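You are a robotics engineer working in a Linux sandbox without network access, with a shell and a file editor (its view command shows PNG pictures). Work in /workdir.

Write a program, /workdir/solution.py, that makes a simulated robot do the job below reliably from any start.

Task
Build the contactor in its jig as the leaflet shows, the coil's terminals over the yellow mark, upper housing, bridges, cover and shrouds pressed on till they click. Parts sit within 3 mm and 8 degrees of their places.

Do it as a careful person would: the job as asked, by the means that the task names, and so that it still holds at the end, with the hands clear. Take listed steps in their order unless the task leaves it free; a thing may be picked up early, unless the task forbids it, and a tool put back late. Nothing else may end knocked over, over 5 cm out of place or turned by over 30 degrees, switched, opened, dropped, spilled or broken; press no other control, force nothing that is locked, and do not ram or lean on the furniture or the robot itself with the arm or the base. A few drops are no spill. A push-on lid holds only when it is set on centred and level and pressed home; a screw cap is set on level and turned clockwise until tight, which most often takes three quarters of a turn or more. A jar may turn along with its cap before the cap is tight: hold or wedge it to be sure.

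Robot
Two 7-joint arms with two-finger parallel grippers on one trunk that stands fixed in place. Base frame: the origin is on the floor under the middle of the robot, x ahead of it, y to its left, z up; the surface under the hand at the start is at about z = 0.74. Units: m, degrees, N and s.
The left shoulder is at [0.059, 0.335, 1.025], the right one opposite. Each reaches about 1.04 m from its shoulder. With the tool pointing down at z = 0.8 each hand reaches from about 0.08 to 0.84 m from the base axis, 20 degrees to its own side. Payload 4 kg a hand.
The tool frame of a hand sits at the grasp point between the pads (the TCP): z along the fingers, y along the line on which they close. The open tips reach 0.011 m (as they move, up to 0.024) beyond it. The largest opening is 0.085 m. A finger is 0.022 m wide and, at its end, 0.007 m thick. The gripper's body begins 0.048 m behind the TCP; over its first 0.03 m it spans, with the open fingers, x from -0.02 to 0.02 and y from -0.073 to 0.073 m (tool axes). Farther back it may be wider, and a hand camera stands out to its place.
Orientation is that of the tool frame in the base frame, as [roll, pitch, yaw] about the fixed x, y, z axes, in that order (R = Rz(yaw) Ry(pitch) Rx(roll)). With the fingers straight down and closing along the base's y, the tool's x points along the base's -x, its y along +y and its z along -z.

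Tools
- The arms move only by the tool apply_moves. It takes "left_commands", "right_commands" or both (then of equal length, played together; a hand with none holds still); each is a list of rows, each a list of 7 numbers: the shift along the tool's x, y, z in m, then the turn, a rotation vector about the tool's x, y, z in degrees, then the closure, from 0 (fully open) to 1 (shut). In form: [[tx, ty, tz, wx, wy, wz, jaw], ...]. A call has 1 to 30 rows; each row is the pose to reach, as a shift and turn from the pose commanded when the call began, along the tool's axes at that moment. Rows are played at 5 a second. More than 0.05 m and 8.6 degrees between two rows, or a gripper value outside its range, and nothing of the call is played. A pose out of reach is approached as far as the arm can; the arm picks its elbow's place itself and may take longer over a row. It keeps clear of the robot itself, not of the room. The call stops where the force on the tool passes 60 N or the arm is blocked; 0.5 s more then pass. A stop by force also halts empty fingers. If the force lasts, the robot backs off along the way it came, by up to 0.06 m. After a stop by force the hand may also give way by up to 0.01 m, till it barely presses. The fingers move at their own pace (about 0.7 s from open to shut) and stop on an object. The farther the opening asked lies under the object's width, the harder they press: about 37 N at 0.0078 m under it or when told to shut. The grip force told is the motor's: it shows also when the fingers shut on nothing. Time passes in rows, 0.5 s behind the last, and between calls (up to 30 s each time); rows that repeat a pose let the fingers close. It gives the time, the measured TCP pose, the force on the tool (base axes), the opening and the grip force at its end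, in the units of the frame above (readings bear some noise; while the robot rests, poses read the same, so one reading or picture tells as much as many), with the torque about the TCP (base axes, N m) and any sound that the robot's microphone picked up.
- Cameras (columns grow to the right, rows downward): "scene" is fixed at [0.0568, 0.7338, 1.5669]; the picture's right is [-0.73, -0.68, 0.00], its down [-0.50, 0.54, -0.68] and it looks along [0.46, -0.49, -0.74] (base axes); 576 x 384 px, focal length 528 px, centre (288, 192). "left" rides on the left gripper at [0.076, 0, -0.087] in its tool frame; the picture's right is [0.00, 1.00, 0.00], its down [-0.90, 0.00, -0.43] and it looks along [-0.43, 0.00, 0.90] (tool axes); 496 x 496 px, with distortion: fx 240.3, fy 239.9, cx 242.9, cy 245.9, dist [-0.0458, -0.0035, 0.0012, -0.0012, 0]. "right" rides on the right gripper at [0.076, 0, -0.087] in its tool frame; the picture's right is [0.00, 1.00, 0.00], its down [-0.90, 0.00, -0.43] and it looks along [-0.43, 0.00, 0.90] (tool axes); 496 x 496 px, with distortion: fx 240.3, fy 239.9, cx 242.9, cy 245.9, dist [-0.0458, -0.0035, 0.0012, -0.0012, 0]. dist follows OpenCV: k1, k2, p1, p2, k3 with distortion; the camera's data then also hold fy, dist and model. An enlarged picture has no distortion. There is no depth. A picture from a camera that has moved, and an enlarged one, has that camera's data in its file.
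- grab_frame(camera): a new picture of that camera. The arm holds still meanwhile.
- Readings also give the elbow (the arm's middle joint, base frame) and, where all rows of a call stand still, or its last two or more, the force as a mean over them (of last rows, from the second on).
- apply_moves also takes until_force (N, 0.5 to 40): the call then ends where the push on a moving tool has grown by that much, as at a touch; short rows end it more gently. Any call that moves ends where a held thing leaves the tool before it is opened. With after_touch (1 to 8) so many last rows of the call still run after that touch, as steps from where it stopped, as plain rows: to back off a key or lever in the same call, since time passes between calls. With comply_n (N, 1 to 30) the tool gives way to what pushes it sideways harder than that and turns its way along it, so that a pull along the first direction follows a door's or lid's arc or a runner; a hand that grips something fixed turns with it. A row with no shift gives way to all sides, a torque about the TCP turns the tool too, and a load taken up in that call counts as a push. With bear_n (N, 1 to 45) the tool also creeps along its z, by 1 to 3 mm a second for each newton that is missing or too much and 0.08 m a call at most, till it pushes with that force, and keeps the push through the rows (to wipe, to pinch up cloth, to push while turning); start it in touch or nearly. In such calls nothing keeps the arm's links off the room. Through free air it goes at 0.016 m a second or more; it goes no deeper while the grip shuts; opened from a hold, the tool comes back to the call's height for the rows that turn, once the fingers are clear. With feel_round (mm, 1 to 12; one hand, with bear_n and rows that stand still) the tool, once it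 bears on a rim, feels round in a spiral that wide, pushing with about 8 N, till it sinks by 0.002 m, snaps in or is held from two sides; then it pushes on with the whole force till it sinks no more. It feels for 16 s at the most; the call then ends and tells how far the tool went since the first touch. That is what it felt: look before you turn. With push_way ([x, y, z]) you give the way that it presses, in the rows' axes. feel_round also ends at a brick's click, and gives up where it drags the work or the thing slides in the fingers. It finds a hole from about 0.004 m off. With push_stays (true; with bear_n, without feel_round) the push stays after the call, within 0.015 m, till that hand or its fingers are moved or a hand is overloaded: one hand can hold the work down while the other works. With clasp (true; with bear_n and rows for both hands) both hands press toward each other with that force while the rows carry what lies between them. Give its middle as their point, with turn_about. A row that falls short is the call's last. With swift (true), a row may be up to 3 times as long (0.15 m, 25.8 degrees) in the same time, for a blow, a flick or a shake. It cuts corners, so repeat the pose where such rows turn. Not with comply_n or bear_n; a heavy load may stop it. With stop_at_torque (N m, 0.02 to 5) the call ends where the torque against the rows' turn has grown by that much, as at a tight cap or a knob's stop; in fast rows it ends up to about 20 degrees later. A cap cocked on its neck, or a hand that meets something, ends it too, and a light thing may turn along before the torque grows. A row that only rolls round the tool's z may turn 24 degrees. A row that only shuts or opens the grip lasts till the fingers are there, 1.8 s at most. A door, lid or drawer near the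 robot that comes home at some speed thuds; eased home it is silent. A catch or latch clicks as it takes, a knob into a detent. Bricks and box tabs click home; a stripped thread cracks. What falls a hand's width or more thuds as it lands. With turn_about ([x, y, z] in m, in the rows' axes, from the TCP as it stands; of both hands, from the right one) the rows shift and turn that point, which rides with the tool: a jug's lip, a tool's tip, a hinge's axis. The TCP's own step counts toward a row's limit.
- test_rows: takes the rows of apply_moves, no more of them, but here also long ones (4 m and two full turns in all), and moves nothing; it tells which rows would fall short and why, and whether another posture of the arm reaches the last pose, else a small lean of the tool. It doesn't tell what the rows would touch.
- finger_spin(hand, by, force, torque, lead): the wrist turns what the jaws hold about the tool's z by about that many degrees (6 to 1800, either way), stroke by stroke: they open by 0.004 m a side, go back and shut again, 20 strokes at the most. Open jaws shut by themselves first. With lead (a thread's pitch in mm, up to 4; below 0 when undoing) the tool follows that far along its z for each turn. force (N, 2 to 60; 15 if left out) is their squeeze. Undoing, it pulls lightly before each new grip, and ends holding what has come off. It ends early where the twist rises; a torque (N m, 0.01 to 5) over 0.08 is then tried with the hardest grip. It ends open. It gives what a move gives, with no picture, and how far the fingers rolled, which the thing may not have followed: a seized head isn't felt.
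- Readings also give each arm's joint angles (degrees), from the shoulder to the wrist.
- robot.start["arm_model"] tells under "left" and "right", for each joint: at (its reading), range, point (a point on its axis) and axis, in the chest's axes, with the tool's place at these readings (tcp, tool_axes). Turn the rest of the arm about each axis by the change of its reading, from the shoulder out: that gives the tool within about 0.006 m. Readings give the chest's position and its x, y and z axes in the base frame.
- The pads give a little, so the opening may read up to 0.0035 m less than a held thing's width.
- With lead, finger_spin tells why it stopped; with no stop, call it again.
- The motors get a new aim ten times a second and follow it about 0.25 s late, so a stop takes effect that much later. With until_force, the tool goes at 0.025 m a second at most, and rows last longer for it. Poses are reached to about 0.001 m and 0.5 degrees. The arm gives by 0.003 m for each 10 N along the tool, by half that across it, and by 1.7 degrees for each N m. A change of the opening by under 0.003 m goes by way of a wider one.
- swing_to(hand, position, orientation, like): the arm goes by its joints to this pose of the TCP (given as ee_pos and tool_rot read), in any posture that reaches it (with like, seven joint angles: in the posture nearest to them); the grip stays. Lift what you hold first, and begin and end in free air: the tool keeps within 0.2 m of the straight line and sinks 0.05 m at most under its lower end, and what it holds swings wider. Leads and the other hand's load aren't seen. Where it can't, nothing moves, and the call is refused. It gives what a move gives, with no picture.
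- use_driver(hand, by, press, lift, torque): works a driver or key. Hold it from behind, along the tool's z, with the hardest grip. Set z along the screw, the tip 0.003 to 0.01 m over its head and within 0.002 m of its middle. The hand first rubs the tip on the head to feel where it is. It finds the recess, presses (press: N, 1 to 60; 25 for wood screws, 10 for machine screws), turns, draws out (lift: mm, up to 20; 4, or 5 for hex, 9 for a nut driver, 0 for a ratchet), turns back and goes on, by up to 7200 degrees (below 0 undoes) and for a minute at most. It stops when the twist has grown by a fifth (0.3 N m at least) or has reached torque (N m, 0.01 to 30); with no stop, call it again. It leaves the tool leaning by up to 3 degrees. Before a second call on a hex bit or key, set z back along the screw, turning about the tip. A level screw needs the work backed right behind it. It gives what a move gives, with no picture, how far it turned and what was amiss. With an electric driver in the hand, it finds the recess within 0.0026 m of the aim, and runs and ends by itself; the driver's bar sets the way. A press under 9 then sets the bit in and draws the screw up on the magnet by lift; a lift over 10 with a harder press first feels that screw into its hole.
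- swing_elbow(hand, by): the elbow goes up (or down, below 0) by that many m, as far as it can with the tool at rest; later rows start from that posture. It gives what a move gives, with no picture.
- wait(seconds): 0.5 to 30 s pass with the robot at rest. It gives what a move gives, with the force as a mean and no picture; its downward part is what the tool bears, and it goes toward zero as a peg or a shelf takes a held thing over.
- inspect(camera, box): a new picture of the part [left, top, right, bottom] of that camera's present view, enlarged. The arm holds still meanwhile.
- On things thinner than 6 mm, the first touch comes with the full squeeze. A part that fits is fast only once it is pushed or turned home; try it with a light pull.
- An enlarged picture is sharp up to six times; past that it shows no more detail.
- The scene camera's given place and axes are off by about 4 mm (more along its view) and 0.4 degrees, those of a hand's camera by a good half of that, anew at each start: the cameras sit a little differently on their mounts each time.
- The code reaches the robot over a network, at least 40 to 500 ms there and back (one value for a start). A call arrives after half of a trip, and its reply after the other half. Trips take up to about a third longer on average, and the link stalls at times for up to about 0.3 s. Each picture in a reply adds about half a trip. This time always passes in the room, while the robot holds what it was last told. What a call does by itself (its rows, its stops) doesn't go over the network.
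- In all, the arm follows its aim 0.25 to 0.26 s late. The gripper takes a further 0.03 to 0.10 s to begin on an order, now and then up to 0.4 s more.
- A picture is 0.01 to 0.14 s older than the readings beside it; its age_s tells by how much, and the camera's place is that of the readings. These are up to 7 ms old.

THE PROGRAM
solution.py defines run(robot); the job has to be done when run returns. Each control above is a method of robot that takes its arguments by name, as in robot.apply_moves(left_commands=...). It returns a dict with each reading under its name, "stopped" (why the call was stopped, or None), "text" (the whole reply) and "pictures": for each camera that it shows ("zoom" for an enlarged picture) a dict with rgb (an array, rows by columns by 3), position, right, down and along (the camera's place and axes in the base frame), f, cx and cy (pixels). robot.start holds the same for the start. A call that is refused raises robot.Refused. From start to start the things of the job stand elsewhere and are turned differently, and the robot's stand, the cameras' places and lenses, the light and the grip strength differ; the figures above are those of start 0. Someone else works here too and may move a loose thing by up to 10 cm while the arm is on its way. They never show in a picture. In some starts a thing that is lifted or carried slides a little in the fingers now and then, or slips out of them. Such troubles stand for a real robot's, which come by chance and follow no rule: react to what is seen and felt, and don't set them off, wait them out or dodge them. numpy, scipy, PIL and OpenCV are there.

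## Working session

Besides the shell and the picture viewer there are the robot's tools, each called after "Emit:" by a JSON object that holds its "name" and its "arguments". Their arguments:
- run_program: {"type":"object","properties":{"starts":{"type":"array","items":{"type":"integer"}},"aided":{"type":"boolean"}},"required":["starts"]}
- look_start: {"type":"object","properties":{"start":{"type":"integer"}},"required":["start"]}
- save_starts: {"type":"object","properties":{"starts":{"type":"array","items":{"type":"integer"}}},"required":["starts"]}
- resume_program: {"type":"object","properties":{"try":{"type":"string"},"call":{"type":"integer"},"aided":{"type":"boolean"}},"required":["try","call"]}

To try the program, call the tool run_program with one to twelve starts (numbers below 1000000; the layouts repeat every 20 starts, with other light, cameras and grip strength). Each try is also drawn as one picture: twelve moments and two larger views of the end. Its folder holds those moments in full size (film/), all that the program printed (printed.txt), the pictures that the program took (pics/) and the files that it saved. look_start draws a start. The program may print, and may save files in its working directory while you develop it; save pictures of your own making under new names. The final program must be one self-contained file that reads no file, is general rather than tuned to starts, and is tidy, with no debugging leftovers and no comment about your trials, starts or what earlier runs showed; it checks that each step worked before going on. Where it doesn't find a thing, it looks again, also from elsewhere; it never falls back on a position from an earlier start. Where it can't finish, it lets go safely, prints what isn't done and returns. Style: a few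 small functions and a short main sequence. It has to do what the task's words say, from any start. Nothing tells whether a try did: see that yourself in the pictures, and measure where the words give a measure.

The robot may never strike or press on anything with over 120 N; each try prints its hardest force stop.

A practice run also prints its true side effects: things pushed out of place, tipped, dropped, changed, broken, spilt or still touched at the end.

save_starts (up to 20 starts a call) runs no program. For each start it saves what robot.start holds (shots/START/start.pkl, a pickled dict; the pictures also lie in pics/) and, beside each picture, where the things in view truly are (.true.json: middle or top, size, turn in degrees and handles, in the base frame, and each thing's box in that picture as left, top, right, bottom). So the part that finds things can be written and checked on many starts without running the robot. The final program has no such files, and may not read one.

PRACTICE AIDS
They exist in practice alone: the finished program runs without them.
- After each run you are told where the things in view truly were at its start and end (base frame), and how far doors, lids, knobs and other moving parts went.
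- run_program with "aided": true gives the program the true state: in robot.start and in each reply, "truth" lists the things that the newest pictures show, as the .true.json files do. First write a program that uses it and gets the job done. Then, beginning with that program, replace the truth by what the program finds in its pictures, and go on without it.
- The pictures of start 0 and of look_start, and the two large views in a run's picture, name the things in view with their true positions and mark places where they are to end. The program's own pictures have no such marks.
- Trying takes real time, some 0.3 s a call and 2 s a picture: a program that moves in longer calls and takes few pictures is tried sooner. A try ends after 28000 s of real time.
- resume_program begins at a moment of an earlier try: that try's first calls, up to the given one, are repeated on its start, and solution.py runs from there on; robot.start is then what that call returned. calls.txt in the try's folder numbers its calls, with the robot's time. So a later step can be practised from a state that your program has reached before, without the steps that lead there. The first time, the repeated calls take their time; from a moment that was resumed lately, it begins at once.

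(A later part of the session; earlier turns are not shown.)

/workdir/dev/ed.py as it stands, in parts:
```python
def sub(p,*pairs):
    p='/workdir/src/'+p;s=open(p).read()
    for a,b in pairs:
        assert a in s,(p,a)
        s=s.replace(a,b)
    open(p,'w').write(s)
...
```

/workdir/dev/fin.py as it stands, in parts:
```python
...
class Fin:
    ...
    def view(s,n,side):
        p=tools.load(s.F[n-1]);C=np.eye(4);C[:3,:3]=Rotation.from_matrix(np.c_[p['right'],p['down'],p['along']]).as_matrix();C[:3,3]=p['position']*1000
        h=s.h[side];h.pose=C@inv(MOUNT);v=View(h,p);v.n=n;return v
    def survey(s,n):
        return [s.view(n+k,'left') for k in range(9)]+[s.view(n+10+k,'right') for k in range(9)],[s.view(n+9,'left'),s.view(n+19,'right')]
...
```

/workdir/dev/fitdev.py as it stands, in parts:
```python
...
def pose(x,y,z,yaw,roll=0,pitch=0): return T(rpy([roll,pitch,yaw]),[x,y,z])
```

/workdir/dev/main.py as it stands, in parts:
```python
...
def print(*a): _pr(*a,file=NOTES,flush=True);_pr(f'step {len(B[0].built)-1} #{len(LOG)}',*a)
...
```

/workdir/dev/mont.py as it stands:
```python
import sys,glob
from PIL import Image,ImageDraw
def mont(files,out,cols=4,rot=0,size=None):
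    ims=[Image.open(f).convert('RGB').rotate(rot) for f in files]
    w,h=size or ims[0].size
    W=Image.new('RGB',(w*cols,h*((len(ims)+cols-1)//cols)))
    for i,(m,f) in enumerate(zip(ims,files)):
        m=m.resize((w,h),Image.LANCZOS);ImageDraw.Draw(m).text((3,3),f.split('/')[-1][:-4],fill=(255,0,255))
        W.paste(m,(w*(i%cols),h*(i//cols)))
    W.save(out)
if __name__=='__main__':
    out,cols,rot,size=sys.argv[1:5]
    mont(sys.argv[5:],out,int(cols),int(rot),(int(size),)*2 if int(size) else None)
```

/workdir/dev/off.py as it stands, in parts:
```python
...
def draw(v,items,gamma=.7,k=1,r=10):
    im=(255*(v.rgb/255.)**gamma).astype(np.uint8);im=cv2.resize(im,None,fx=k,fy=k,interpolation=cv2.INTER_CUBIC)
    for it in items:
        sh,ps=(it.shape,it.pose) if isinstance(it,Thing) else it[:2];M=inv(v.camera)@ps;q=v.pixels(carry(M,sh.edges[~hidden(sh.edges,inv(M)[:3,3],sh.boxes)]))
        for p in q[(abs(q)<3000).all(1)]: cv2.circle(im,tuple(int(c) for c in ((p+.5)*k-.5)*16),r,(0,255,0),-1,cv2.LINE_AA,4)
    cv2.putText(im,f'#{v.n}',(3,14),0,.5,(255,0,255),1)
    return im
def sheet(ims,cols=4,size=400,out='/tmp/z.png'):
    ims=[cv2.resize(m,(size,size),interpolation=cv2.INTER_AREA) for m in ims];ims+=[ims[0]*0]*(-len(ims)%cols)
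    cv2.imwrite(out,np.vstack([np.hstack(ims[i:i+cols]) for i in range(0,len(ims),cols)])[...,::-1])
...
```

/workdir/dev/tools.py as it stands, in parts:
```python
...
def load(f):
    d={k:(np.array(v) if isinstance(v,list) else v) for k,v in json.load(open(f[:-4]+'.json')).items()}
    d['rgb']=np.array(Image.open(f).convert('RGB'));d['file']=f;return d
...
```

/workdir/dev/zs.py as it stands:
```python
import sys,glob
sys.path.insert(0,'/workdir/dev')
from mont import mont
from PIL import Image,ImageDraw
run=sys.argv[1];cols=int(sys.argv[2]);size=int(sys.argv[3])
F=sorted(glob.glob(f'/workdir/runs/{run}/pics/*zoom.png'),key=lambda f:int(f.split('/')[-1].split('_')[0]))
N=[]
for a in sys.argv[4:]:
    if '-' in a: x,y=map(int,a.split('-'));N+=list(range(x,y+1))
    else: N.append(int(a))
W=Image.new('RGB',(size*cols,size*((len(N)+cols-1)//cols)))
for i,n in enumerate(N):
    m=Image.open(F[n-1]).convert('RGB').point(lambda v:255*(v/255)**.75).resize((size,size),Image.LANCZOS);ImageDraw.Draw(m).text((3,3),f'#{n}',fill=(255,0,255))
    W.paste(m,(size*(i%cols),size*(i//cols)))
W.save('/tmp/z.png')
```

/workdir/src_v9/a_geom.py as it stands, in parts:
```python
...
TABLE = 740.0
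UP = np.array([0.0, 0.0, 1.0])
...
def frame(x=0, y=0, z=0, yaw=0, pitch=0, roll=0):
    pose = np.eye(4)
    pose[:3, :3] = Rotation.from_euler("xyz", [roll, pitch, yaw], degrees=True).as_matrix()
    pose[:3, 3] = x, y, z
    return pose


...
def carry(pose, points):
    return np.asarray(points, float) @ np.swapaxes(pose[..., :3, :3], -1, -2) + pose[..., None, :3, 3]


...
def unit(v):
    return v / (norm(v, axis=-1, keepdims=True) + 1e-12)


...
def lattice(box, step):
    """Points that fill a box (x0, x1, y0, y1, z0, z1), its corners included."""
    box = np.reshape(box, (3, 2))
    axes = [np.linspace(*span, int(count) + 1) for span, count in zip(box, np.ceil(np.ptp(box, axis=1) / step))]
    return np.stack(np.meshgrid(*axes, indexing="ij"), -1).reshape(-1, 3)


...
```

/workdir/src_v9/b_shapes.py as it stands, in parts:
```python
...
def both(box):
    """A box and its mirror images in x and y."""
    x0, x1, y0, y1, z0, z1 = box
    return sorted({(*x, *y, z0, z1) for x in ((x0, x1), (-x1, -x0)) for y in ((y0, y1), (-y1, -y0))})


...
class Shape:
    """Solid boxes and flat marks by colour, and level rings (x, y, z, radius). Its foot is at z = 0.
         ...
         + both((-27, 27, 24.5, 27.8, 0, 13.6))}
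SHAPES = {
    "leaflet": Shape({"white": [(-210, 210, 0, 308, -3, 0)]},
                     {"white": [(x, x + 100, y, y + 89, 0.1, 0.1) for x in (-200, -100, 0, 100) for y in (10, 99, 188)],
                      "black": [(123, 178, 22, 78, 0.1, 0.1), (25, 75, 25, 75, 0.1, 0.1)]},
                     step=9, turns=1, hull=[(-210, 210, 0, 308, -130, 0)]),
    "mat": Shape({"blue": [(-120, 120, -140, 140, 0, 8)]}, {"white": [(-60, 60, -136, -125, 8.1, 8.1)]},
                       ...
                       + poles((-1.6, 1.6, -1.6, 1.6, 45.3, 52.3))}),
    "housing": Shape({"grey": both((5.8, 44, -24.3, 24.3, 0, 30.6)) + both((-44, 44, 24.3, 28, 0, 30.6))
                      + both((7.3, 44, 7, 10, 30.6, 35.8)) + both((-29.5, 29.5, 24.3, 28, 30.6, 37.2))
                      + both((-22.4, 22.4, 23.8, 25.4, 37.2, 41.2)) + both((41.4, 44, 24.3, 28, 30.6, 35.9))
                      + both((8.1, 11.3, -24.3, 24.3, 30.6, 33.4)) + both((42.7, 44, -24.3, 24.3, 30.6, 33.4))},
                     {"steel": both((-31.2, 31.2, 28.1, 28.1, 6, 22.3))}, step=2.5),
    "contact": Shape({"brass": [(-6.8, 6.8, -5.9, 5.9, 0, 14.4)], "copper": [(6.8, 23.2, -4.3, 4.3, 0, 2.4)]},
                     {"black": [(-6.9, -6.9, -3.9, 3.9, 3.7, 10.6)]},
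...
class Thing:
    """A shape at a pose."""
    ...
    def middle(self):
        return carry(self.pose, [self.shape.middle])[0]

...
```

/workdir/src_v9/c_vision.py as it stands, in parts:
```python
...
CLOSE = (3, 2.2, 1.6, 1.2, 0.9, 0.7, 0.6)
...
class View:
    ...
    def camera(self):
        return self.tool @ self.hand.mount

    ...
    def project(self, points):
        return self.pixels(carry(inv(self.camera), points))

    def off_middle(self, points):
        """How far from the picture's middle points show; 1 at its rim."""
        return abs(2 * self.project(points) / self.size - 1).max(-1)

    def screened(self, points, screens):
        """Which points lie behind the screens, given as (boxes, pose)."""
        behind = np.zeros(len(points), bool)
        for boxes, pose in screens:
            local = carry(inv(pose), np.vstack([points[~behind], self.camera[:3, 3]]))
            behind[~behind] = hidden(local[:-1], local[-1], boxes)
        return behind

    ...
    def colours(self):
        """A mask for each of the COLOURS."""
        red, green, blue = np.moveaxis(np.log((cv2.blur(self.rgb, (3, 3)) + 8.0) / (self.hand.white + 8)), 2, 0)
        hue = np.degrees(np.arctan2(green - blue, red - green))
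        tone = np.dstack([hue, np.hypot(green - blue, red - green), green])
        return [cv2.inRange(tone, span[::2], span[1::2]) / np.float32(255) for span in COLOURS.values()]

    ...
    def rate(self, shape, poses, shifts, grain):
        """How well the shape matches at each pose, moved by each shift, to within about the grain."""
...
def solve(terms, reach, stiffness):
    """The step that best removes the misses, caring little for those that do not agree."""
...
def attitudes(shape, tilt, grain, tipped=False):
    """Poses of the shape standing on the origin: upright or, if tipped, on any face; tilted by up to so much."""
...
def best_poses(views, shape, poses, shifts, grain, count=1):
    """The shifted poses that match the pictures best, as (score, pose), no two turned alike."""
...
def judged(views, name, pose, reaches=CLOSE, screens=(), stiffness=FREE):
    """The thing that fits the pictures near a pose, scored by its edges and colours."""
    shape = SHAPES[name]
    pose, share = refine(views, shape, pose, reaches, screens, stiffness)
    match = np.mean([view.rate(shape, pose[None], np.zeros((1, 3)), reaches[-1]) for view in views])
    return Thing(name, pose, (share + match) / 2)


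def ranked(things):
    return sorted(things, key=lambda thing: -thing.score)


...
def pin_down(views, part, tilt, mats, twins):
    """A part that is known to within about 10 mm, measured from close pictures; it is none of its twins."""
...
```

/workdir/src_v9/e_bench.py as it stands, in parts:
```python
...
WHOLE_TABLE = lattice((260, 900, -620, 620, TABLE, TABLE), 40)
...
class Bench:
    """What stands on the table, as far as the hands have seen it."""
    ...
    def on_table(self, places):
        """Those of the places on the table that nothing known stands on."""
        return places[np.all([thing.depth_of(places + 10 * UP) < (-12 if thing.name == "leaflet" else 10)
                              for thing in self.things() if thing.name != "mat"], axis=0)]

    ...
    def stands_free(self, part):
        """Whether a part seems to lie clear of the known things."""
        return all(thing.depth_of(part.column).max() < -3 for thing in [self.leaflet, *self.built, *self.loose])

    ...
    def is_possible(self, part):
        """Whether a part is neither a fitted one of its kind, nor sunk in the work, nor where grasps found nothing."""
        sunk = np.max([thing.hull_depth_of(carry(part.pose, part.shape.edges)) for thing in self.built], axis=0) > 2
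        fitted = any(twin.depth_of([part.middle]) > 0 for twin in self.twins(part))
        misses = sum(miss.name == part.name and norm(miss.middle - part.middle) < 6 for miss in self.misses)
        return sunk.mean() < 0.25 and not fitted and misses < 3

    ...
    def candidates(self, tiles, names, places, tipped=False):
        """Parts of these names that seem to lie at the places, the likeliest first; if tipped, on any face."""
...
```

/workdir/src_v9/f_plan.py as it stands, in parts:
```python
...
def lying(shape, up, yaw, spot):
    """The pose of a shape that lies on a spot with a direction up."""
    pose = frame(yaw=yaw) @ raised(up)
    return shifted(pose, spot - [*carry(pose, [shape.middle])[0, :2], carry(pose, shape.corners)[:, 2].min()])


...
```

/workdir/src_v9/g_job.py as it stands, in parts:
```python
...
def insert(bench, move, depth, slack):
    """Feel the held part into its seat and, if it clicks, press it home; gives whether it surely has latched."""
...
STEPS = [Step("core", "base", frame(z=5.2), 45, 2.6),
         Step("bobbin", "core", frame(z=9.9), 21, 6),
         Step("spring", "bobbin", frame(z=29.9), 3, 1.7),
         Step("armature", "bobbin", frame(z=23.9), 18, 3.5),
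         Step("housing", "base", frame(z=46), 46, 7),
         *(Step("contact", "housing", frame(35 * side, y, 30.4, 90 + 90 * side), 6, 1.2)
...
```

View /tmp/z.png

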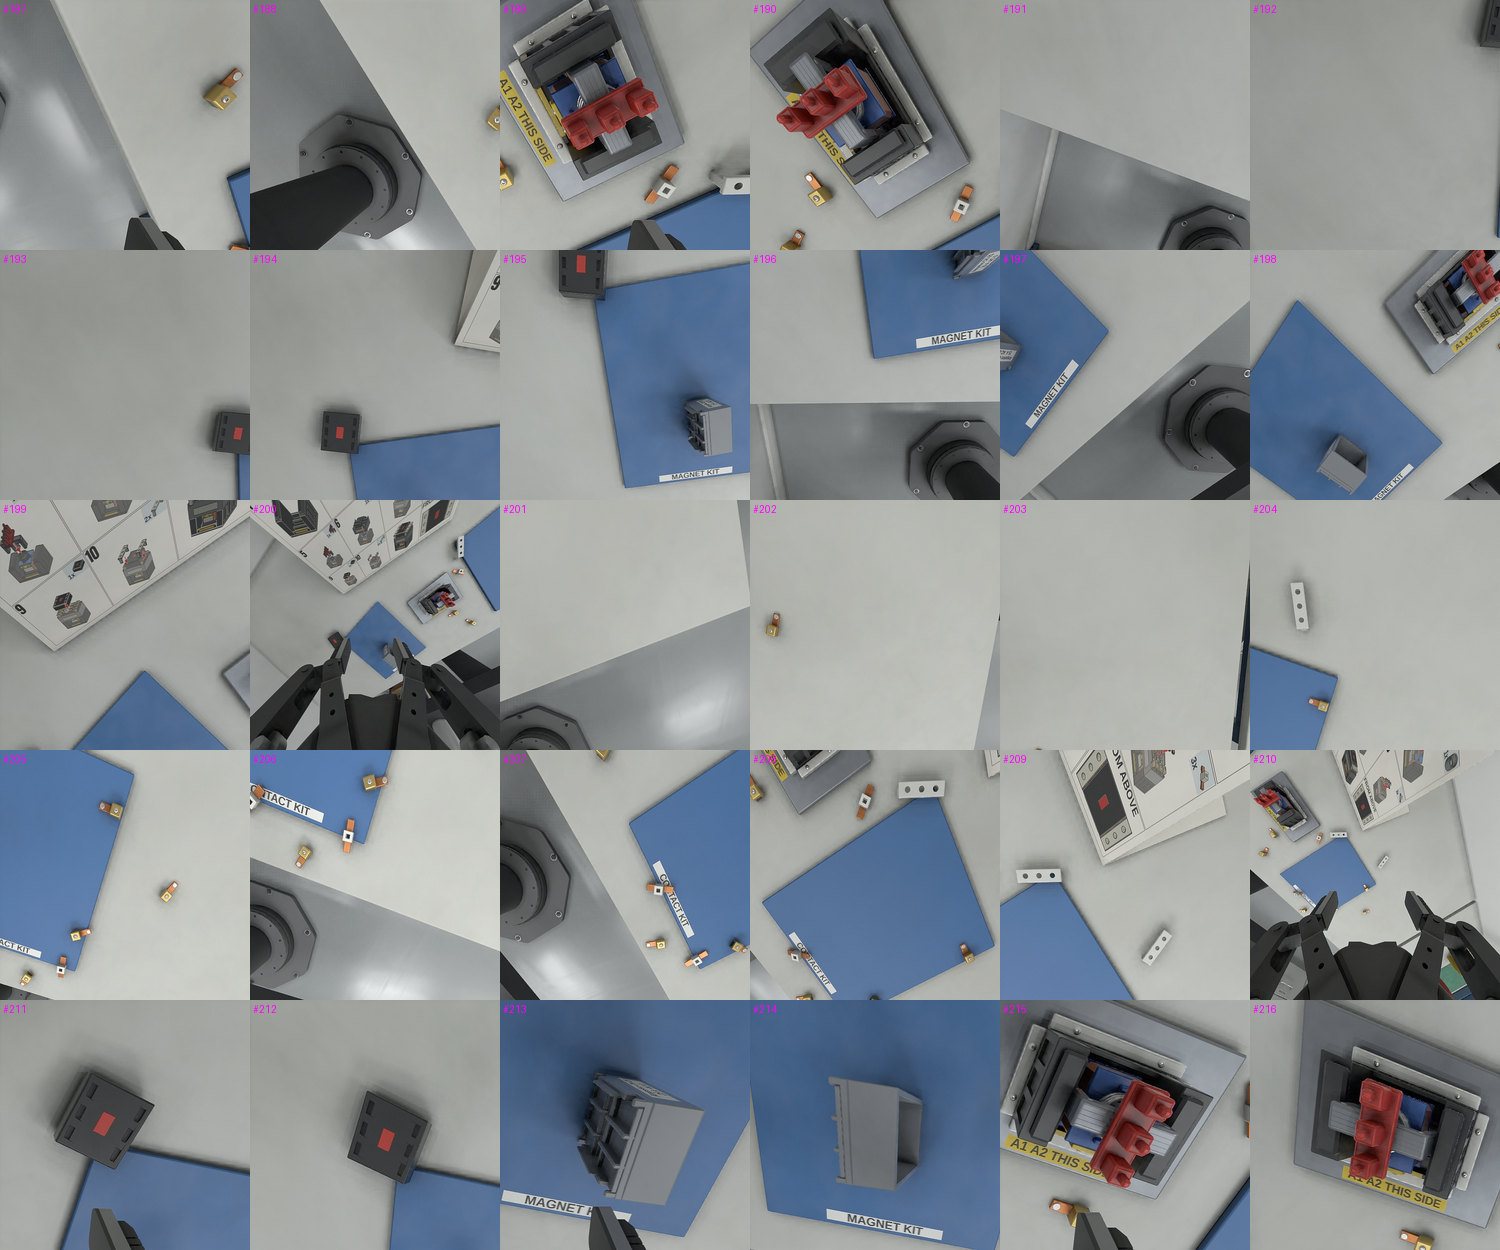

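```bash
cd /workdir; cat >> dev/fin.py <<'E'
def load_bench(R,f):
    D=pickle.load(open(f,'rb'))
    for k,h in R.h.items(): h.mount=D['mount'][k]
    B=Bench.__new__(Bench);B.hands=list(R.h.values());F,B.built,B.loose=([Thing(*t) for t in L] for L in D['things']);B.leaflet,B.mats,B.misses=F[0],F[1:],[];return B
E
cat > /tmp/t2.py <<'E'
import sys;sys.path.insert(0,'/workdir/dev')
from fin import *
R=Fin('035_start310');B=load_bench(R,'/tmp/b310.pkl')
V=[R.view(n,'left') for n in (213,214)]
# rough place: centre rays
A=sum(np.eye(3)-np.outer(d,d) for d in [unit(v.camera[:3,:3]@np.r_[(v.size/2-v.centre)/v.f,1]) for v in V]);b=sum((np.eye(3)-np.outer(d,d))@v.camera[:3,3] for v,d in [(v,unit(v.camera[:3,:3]@np.r_[(v.size/2-v.centre)/v.f,1])) for v in V])
p=np.linalg.solve(A,b);print(p)
part=Thing('housing',lying(SHAPES['housing'],np.array([1.,0,0]),0,np.r_[p[:2],TABLE+8]),0,True)
seen=pin_down(V,part,18,B.mats,[]);print(seen,SHAPES['housing'].ups)
pickle.dump(seen.pose,open('/tmp/h310.pkl','wb'))
W=[R.view(n,'left') for n in (79,82,156,198)]
sheet([draw(v,[seen],k=2,r=14) for v in V+W],3,500)
v=V[1];P=seen.pose
B.loose=[q for q in B.loose if q.name not in ('core','bobbin','spring','armature','housing')]
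for n in (75,117,153,191):
    tiles,_=R.survey(n);t0=time.time()
    C=B.candidates(tiles,['housing'],B.on_table(WHOLE_TABLE),True)
    print(n,time.time()-t0,[(c,B.stands_free(c)) for c in C[:12]])
    near=sorted(tiles,key=lambda t:t.off_middle([seen.middle]))[:3]
    print('   true:',[(t.n,round(float(t.off_middle([seen.middle])[0]),2),round(judged([t],'housing',seen.pose,CLOSE[:5]).score,2)) for t in near])
E
time python /tmp/t2.py
```

```text
[582.03 280.15 801.84]
<housing 0.42 (576.8 276.4 792.0) yaw -32.0 tilt 90.0> [[-1.  0.  0.]
 [ 0. -1.  0.]
 [ 0.  0. -1.]
 [ 0.  0.  1.]
 [ 0.  1.  0.]
 [ 1.  0.  0.]]
75 26.90254855155945 [(<housing 0.48 (300.4 -96.7 796.8) yaw 18.2 tilt 95.1>, True), (<housing 0.47 (576.9 276.8 786.1) yaw 110.5 tilt 91.9>, True), (<housing 0.45 (576.2 279.3 788.0) yaw 88.2 tilt 88.9>, True), (<housing 0.45 (640.3 -10.9 786.4) yaw 55.3 tilt 98.0>, False), (<housing 0.44 (643.1 -14.0 784.6) yaw -81.9 tilt 102.2>, False), (<housing 0.42 (680.9 -0.6 769.1) yaw 90.9 tilt 89.4>, False), (<housing 0.41 (637.6 83.3 785.7) yaw -23.7 tilt 88.3>, False), (<housing 0.41 (635.0 -3.1 796.3) yaw 105.4 tilt 105.8>, False), (<housing 0.41 (679.5 3.5 776.0) yaw 90.2 tilt 85.6>, False)]
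   true: [(79, 0.19, np.float64(0.52)), (82, 0.79, np.float64(0.64)), (78, 0.83, np.float64(0.47))]
117 24.478499174118042 [(<housing 0.48 (634.6 -2.4 794.3) yaw 107.4 tilt 104.1>, False), (<housing 0.47 (642.3 -5.1 787.2) yaw -131.3 tilt 81.1>, False), (<housing 0.46 (640.2 -14.1 781.9) yaw -37.3 tilt 90.8>, False), (<housing 0.46 (639.8 -11.0 785.8) yaw 58.0 tilt 98.0>, False), (<housing 0.44 (681.1 -0.7 765.7) yaw 90.9 tilt 89.3>, False), (<housing 0.44 (254.1 254.4 788.0) yaw 17.2 tilt 86.0>, True), (<housing 0.41 (637.4 83.0 784.5) yaw -17.0 tilt 88.8>, False), (<housing 0.41 (640.1 -14.2 797.5) yaw 47.5 tilt 86.7>, False)]
   true: [(121, 0.19, np.float64(0.48)), (124, 0.78, np.float64(0.64)), (120, 0.83, np.float64(0.53))]
153 23.535428047180176 [(<housing 0.51 (750.7 431.1 795.6) yaw 129.9 tilt 95.7>, True), (<housing 0.45 (650.0 0.2 796.5) yaw -100.6 tilt 101.2>, False), (<housing 0.44 (680.3 22.0 788.4) yaw -90.2 tilt 92.4>, False), (<housing 0.43 (656.8 -5.0 795.8) yaw -25.5 tilt 83.7>, False), (<housing 0.42 (650.6 -0.1 790.1) yaw 45.9 tilt 89.6>, False), (<housing 0.41 (396.9 -1.1 788.8) yaw 8.4 tilt 102.0>, True)]
   true: [(156, 0.5, np.float64(0.41)), (157, 0.87, np.float64(0.52)), (155, 1.01, np.float64(0.47))]
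191 19.038095235824585 [(<housing 0.54 (763.6 431.7 782.3) yaw -136.4 tilt 91.6>, False), (<housing 0.48 (377.1 -80.6 797.6) yaw -109.4 tilt 106.8>, True), (<housing 0.47 (757.7 426.0 789.2) yaw -7.0 tilt 89.9>, True), (<housing 0.46 (641.2 90.3 773.2) yaw 2.6 tilt 76.7>, False), (<housing 0.44 (353.7 -100.6 789.3) yaw -7.3 tilt 79.1>, True), (<housing 0.41 (576.6 276.5 791.9) yaw 116.0 tilt 91.4>, True), (<housing 0.41 (350.6 -139.3 788.8) yaw 110.9 tilt 99.9>, True), (<housing 0.41 (666.3 94.9 798.5) yaw -37.7 tilt 84.8>, False), (<housing 0.40 (365.6 110.6 787.8) yaw 30.9 tilt 99.4>, True)]
   true: [(195, 0.64, np.float64(0.44)), (198, 0.7, np.float64(0.54)), (197, 1.16, np.float64(0.38))]
real	1m43.744s
user	2m0.674s
sys	0m0.909s
```

View /tmp/z.png

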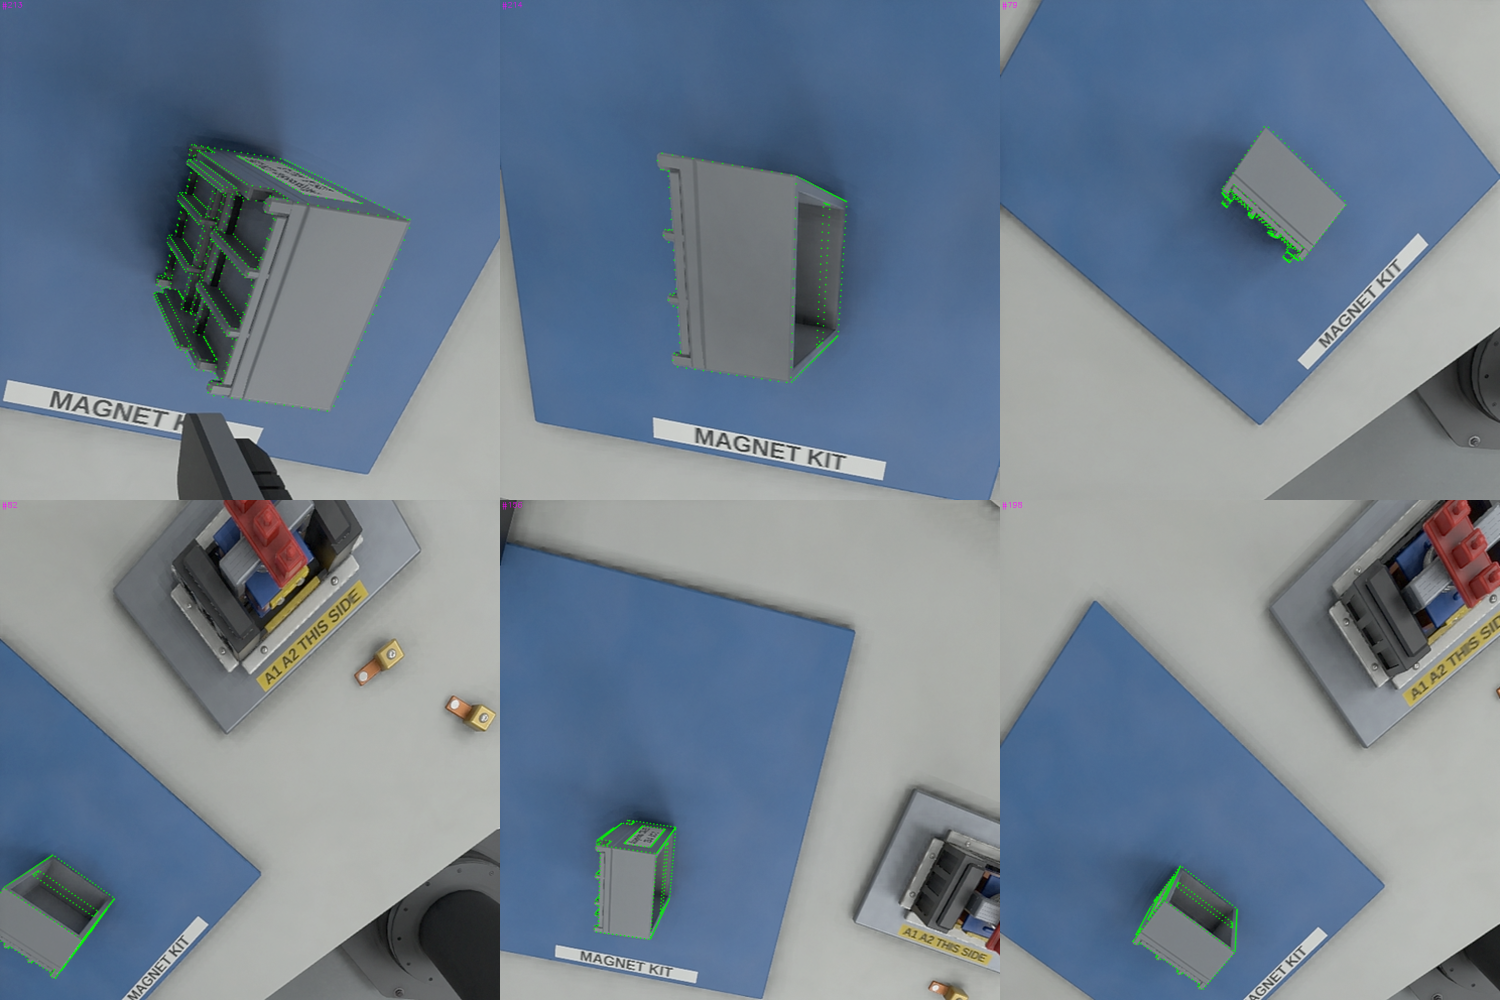

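```bash
cd /workdir; cat > /tmp/t3.py <<'E'
import sys;sys.path.insert(0,'/workdir/dev')
from fin import *
R=Fin('035_start310');B=load_bench(R,'/tmp/b310.pkl');P=pickle.load(open('/tmp/h310.pkl','rb'))
def rect(v,o,u,w,hu,hw,s=8):
    a=(np.arange(2*hu*s)+.5)/s-hu;b=(np.arange(2*hw*s)+.5)/s-hw
    X=np.array(o)+a[None,:,None]*np.array(u)+b[:,None,None]*np.array(w)
    q=np.float32(v.project(carry(P,X.reshape(-1,3)))).reshape(len(b),len(a),2);im=cv2.remap(v.rgb,q,None,cv2.INTER_CUBIC);im=(255*(im/255.)**.6).astype(np.uint8)
    for t in range(-40,41,10):
        cv2.putText(im,str(t),(int((t+hu)*s),10),0,.35,(255,0,255),1)
        for r in range(-30,31,10): cv2.drawMarker(im,(int((t+hu)*s),int((r+hw)*s)),(0,255,0),0,5);cv2.putText(im,str(r),(1,int((r+hw)*s)),0,.35,(255,0,255),1)
    return im
ims=[rect(R.view(n,'left'),(0,0,0),(1,0,0),(0,1,0),48,32,7) for n in (214,82,198)]+[rect(R.view(214,'left'),(44*np.sign(P[2,0]),0,20),(0,1,0),(0,0,1),48,32,7)]
cv2.imwrite('/tmp/z.png',np.vstack([np.hstack(ims[:2]),np.hstack(ims[2:])])[...,::-1])
E
python /tmp/t3.py
```

```text
(no output)
```

View /tmp/z.png

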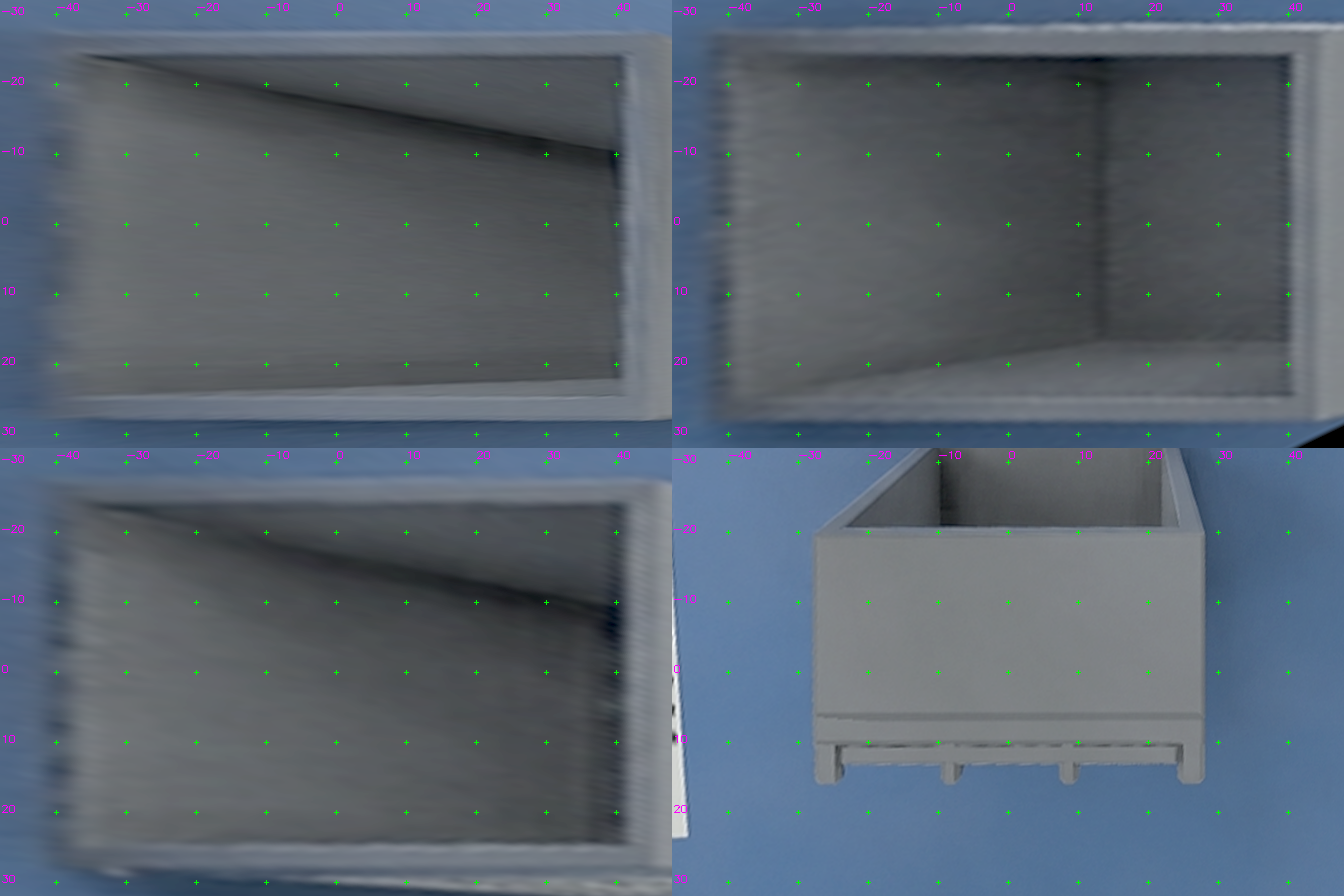

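```bash
cd /workdir; python - <<'E'
import sys; sys.path.insert(0,'dev')
from ed import sub
sub('b_shapes.py', ('''    "housing": Shape({"grey": both((5.8, 44, -24.3, 24.3, 0, 30.6)) + both((-44, 44, 24.3, 28, 0, 30.6))
                      + both((7.3, 44, 7, 10, 30.6, 35.8)) + both((-29.5, 29.5, 24.3, 28, 30.6, 37.2))
                      + both((-22.4, 22.4, 23.8, 25.4, 37.2, 41.2)) + both((41.4, 44, 24.3, 28, 30.6, 35.9))
                      + both((8.1, 11.3, -24.3, 24.3, 30.6, 33.4)) + both((42.7, 44, -24.3, 24.3, 30.6, 33.4))},
                     {"steel": both((-31.2, 31.2, 28.1, 28.1, 6, 22.3))}, step=2.5),
''','''    "housing": Shape({"grey": UPPER + both((5.8, 44, -24.3, 24.3, 26.6, 30.6)) + both((40.4, 44, -24.3, 24.3, 0, 26.6))},
                     {"steel": both((-31.2, 31.2, 28.1, 28.1, 6, 22.3))}, step=2.5,
                     hull=UPPER + both((5.8, 44, -24.3, 24.3, 0, 30.6))),
'''),
('''SHAPES = {
''','''UPPER = (both((-44, 44, 24.3, 28, 0, 30.6)) + both((7.3, 44, 7, 10, 30.6, 35.8))
         + both((-29.5, 29.5, 24.3, 28, 30.6, 37.2)) + both((-22.4, 22.4, 23.8, 25.4, 37.2, 41.2))
         + both((41.4, 44, 24.3, 28, 30.6, 35.9)) + both((8.1, 11.3, -24.3, 24.3, 30.6, 33.4))
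         + both((42.7, 44, -24.3, 24.3, 30.6, 33.4)))
SHAPES = {
'''))
E
cat > /tmp/t4.py <<'E'
import sys;sys.path.insert(0,'/workdir/dev')
from fin import *
from multiprocessing import Pool
cv2.setNumThreads(1)
R=Fin('035_start310');B=load_bench(R,'/tmp/b310.pkl');P=pickle.load(open('/tmp/h310.pkl','rb'));true=Thing('housing',P,0,True)
B.loose=[q for q in B.loose if q.name not in ('core','bobbin','spring','armature','housing')]
for st in STEPS[:4]: B.built.append(Thing(st.name,next(t for t in B.built if t.name==st.host).pose@st.place,1))
def aim(V):
    D=[unit(v.camera[:3,:3]@np.r_[(v.size/2-v.centre)/v.f,1]) for v in V];M=[np.eye(3)-np.outer(d,d) for d in D]
    return np.linalg.solve(sum(M),sum(m@v.camera[:3,3] for m,v in zip(M,V)))
def job(n):
    if n<0:
        n=-n;V=[R.view(k,'left') for k in (n,n+1)];p=aim(V);part=Thing('housing',frame(*p-SHAPES['housing'].middle),0,True) if n!=213 else true
        seen=pin_down(V,part,18,B.mats,[]);return f'close {n} {p} {seen} possible {B.is_possible(seen)}'
    tiles,_=R.survey(n);t0=time.time()
    C=B.candidates(tiles,['housing'],B.on_table(WHOLE_TABLE),True)
    return f'{n} {time.time()-t0:.0f}s '+' '.join(('TRUE' if norm(c.middle-true.middle)<14 else '(%d,%d)'%tuple(c.middle[:2]))+f':{c.score:.2f}'+('' if B.stands_free(c) else 'x') for c in C[:12])
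if __name__=='__main__':
    with Pool(2) as Q: print('\n'.join(Q.map(job,[int(a) for a in sys.argv[1:]],1)))
E
time python /tmp/t4.py 75 117 153 191 -213 -109 -111 -103 -137 -147
```

```text
75 35s (644,-1):0.51x (640,-13):0.47x TRUE:0.44 (651,-6):0.43x (637,-6):0.42x (639,82):0.41x
117 35s (639,0):0.51x (640,-11):0.45x (640,-11):0.43x (638,83):0.42x
153 31s (648,0):0.44x (639,-5):0.44x (638,-6):0.41x (681,23):0.41x (639,0):0.40x
191 25s (763,431):0.50 TRUE:0.47 TRUE:0.46 (633,-20):0.44x (666,94):0.43x (377,-81):0.41
close 213 [582.03 280.15 801.84] <housing 0.47 (576.8 276.4 792.0) yaw -32.2 tilt 90.0> possible True
close 109 [645.14  47.3  798.18] <housing 0.23 (639.4 33.1 760.6) yaw -88.6 tilt 180.0> possible False
close 111 [646.13  12.59 802.35] <housing 0.20 (639.9 22.7 760.6) yaw 88.5 tilt 0.0> possible False
close 103 [654.31  50.8  820.32] <housing 0.17 (657.3 47.1 760.6) yaw 4.3 tilt 180.0> possible False
close 137 [645.54  56.85 810.18] <housing 0.21 (654.8 51.3 768.0) yaw 179.3 tilt 90.0> possible False
close 147 [647.58  47.42 796.32] <housing 0.19 (640.9 38.6 760.6) yaw -90.0 tilt 180.0> possible False
real	1m17.587s
user	2m30.192s
sys	0m1.157s
```

```bash
cd /workdir; cat > /tmp/t5.py <<'E'
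import sys;sys.path.insert(0,'/workdir/dev')
from fin import *
from multiprocessing import Pool
cv2.setNumThreads(1)
R=Fin('035_start310');B=load_bench(R,'/tmp/b310.pkl');P=pickle.load(open('/tmp/h310.pkl','rb'));true=Thing('housing',P,0,True)
B.loose=[q for q in B.loose if q.name not in ('core','bobbin','spring','armature','housing')]
for st in STEPS[:4]: B.built.append(Thing(st.name,next(t for t in B.built if t.name==st.host).pose@st.place,1))
def coarse(n):
    tiles,_=R.survey(n);shape=SHAPES['housing'];places=B.on_table(WHOLE_TABLE);screens=[(B.leaflet.shape.hull,B.leaflet.pose)]
    up=attitudes(shape,0,1.6,True);sh=lattice((-19.5,19.5,-19.5,19.5,4,4),(2.8,2.8,8));cells=[];t0=time.time()
    aside=np.array([t.off_middle(places)+t.screened(places,screens) for t in tiles]).T
    for place,off in zip(places,aside):
        views=[tiles[k] for k in np.argsort(off)[:2] if off[k]<max(.9,off.min()+.01)]
        if off.min()<1:
            (s,p),=best_poses(views[:1],shape,frame(*place)@up,sh,1.4);(s2,p2),=best_poses(views,shape,frame(*place)@up,sh,1.4);cells.append((Thing('housing',p,s),Thing('housing',p2,s2),len(views)))
    out=f'{n} {time.time()-t0:.0f}s'
    for j in (0,1):
        C=ranked([c[j] for c in cells]);k=[i for i,c in enumerate(C) if norm((c.middle-true.middle)[:2])<15]
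        out+=f'\n   views {j+1}: true ranks {k} {[round(C[i].score,2) for i in k]} among free {[sum(B.stands_free(c) for c in C[:i]) for i in k]} top '+' '.join('(%d,%d)'%tuple(c.middle[:2])+f'{c.score:.2f}' for c in C[:30] if B.stands_free(c))
    return out
def false(n):
    V=[R.view(k,'left') for k in (n,n+1)];out=[]
    for z in (760,780,800,820):
        part=Thing('housing',frame(639,20,z),0,True);seen=pin_down(V,part,18,B.mats,[]);out.append(f'{n} {z} {seen} {B.is_possible(seen)}')
    return '\n'.join(out)
def job(a): return coarse(a) if a>0 else false(-a)
with Pool(2) as Q: print('\n'.join(Q.map(job,[75,117,153,191,-111,-109],1)))
E
time python /tmp/t5.py; grep -n "" runs/035_start310/calls.txt | sed -n '1,1p' ; python dev/zs.py 035_start310 4 380 109-116
```

```text
75 17s
   views 1: true ranks [11, 121] [np.float64(0.28), np.float64(0.02)] among free [3, 102] top (753,443)0.32 (308,-54)0.30 (283,-236)0.29 (577,276)0.28 (316,57)0.27 (316,214)0.27 (380,382)0.26 (305,-243)0.26 (385,505)0.26 (380,160)0.26 (288,83)0.26 (380,134)0.26 (279,-243)0.25 (297,240)0.25 (377,574)0.25 (279,-239)0.25 (291,-94)0.25 (260,257)0.24 (257,411)0.24
   views 2: true ranks [1, 140] [np.float64(0.31), np.float64(-0.04)] among free [0, 122] top (577,276)0.31 (288,83)0.26 (279,-243)0.25 (377,574)0.25 (291,-94)0.25 (260,257)0.24 (257,-111)0.23 (262,60)0.22 (262,-54)0.22 (380,614)0.21 (374,251)0.20 (251,291)0.20 (268,80)0.19 (360,108)0.18 (360,65)0.18 (374,457)0.18 (377,400)0.17 (377,399)0.17 (313,120)0.17 (377,483)0.17
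117 18s
   views 1: true ranks [104, 194] [np.float64(0.08), np.float64(-0.1)] among free [88, 174] top (751,448)0.30 (291,-233)0.30 (305,-57)0.29 (311,54)0.28 (262,414)0.27 (319,214)0.27 (380,180)0.26 (380,366)0.26 (380,134)0.26 (279,-246)0.26 (308,-243)0.25 (297,240)0.25 (279,208)0.25 (286,-86)0.25 (288,80)0.24 (260,260)0.24 (377,433)0.24 (279,-94)0.24 (308,-123)0.23
   views 2: true ranks [19, 155] [np.float64(0.21), np.float64(-0.06)] among free [11, 134] top (279,-246)0.26 (286,-86)0.25 (288,80)0.24 (260,260)0.24 (279,-94)0.24 (308,-123)0.23 (279,57)0.23 (380,571)0.23 (260,-54)0.22 (260,294)0.22 (326,-120)0.21 (577,276)0.21 (380,603)0.20 (360,68)0.19 (377,399)0.18 (268,80)0.18 (374,454)0.18 (360,108)0.18 (374,251)0.18 (360,-68)0.17 (377,406)0.17
153 11s
   views 1: true ranks [52, 111] [np.float64(0.14), np.float64(0.06)] among free [44, 99] top (248,-3)0.32 (283,11)0.32 (260,8)0.30 (260,160)0.29 (382,11)0.29 (243,-180)0.29 (360,-326)0.29 (380,-14)0.29 (240,200)0.27 (363,188)0.27 (382,-137)0.26 (385,320)0.26 (753,440)0.25 (371,-193)0.24 (246,-128)0.24 (288,0)0.24 (280,-166)0.24 (246,323)0.23 (368,200)0.23 (353,-142)0.23 (243,-331)0.23 (254,153)0.22 (371,400)0.22 (280,214)0.21
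   views 2: true ranks [21] [np.float64(0.14)] among free [13] top (753,440)0.25 (382,-6)0.23 (248,8)0.20 (283,0)0.19 (248,-3)0.18 (294,577)0.17 (380,156)0.16 (380,323)0.16 (240,43)0.15 (380,559)0.15 (360,-40)0.15 (260,-214)0.15 (260,160)0.15 (574,279)0.14 (279,577)0.14 (380,560)0.13 (246,308)0.13 (331,400)0.12 (280,217)0.12 (359,-319)0.12 (340,-193)0.12
191 12s
   views 1: true ranks [0, 57] [np.float64(0.46), np.float64(0.16)] among free [0, 50] top (574,279)0.46 (760,425)0.34 (334,-283)0.32 (273,113)0.28 (286,240)0.28 (759,422)0.28 (260,148)0.28 (360,-102)0.27 (371,116)0.26 (371,120)0.26 (340,279)0.26 (348,102)0.25 (280,153)0.25 (351,-137)0.25 (334,291)0.25 (273,313)0.25 (356,-105)0.25 (316,320)0.24 (297,316)0.24 (359,120)0.23 (360,-297)0.23 (360,-120)0.22 (319,-294)0.22 (280,111)0.22 (388,-46)0.22
   views 2: true ranks [3, 22] [np.float64(0.3), np.float64(0.21)] among free [1, 18] top (760,425)0.34 (577,279)0.30 (273,113)0.28 (260,148)0.28 (360,-102)0.27 (371,116)0.26 (348,102)0.25 (280,153)0.25 (351,-137)0.25 (273,313)0.25 (356,-105)0.25 (316,320)0.24 (297,316)0.24 (359,120)0.23 (360,-120)0.22 (280,111)0.22 (388,-46)0.22 (319,-113)0.21 (577,280)0.21 (319,-320)0.21 (328,320)0.21 (759,417)0.21 (308,199)0.20 (316,-120)0.20
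111 760 <housing 0.21 (640.9 25.8 760.6) yaw 85.3 tilt 0.0> False
111 780 <housing 0.24 (640.0 24.0 760.6) yaw 86.5 tilt 180.0> False
111 800 <housing 0.19 (644.9 18.7 760.6) yaw -89.9 tilt 180.0> False
111 820 <housing 0.18 (639.0 13.7 784.0) yaw -115.7 tilt 90.0> True
109 760 <housing 0.28 (639.2 24.6 760.6) yaw -90.0 tilt 180.0> False
109 780 <housing 0.26 (639.7 24.6 760.6) yaw -89.3 tilt 180.0> False
109 800 <housing 0.21 (648.3 24.6 760.6) yaw 89.6 tilt 180.0> False
109 820 <housing 0.14 (641.4 14.1 784.0) yaw -102.1 tilt 90.0> False
1:1 6.7 s apply_moves
real	0m47.432s
user	1m32.510s
sys	0m0.694s
```

View /tmp/z.png

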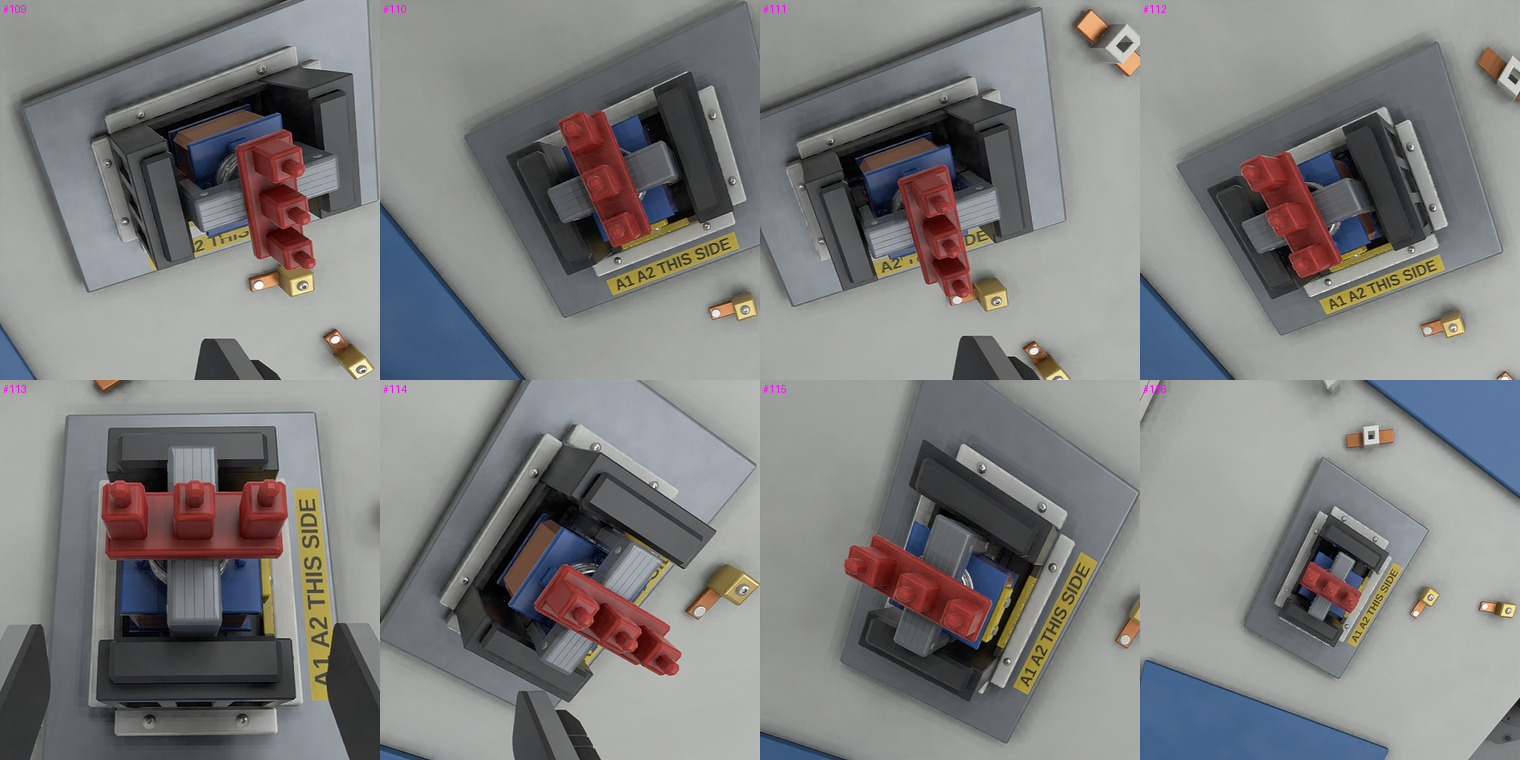

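```bash
cd /workdir; cat > /tmp/t6.py <<'E'
import sys;sys.path.insert(0,'/workdir/dev')
from fin import *
R=Fin('035_start310');B=load_bench(R,'/tmp/b310.pkl');P=pickle.load(open('/tmp/h310.pkl','rb'));true=Thing('housing',P,0,True)
ims=[]
for n in (79,121,156,195,82,124,213,214):
    v=R.view(n,'left');m=v.colours()[1]
    q=v.project([true.middle+44*UP])[0].astype(int).clip(4,490);px=v.rgb[q[1]-3:q[1]+4,q[0]-3:q[0]+4].reshape(-1,3).mean(0)
    r,g,b=np.log((px+8)/(v.hand.white+8));print(n,px,v.hand.white,round(g,2),round(np.hypot(g-b,r-g),2),v.rate(true.shape,P[None],np.zeros((1,3)),1.4))
    im=v.rgb.copy();im[m>0]=im[m>0]//2+np.uint8([100,0,0]);ims.append(im)
sheet(ims,4,380)
E
python /tmp/t6.py
```

```text
79 [ 95.06 100.39 104.22] [135. 138. 134.] -0.3 0.07 [[0.38]]
121 [ 99.69 104.98 109.12] [135. 138. 134.] -0.26 0.07 [[0.14]]
156 [ 98.41 103.02 107.41] [135. 138. 134.] -0.27 0.07 [[0.15]]
195 [112.45 117.37 122.1 ] [135. 138. 134.] -0.15 0.07 [[0.16]]
82 [85.47 90.37 93.9 ] [135. 138. 134.] -0.39 0.07 [[0.49]]
124 [83.78 87.9  92.12] [135. 138. 134.] -0.42 0.07 [[0.49]]
213 [100.82 105.37 109.53] [135. 138. 134.] -0.25 0.07 [[0.25]]
214 [78.49 82.84 85.82] [135. 138. 134.] -0.47 0.07 [[0.36]]
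```

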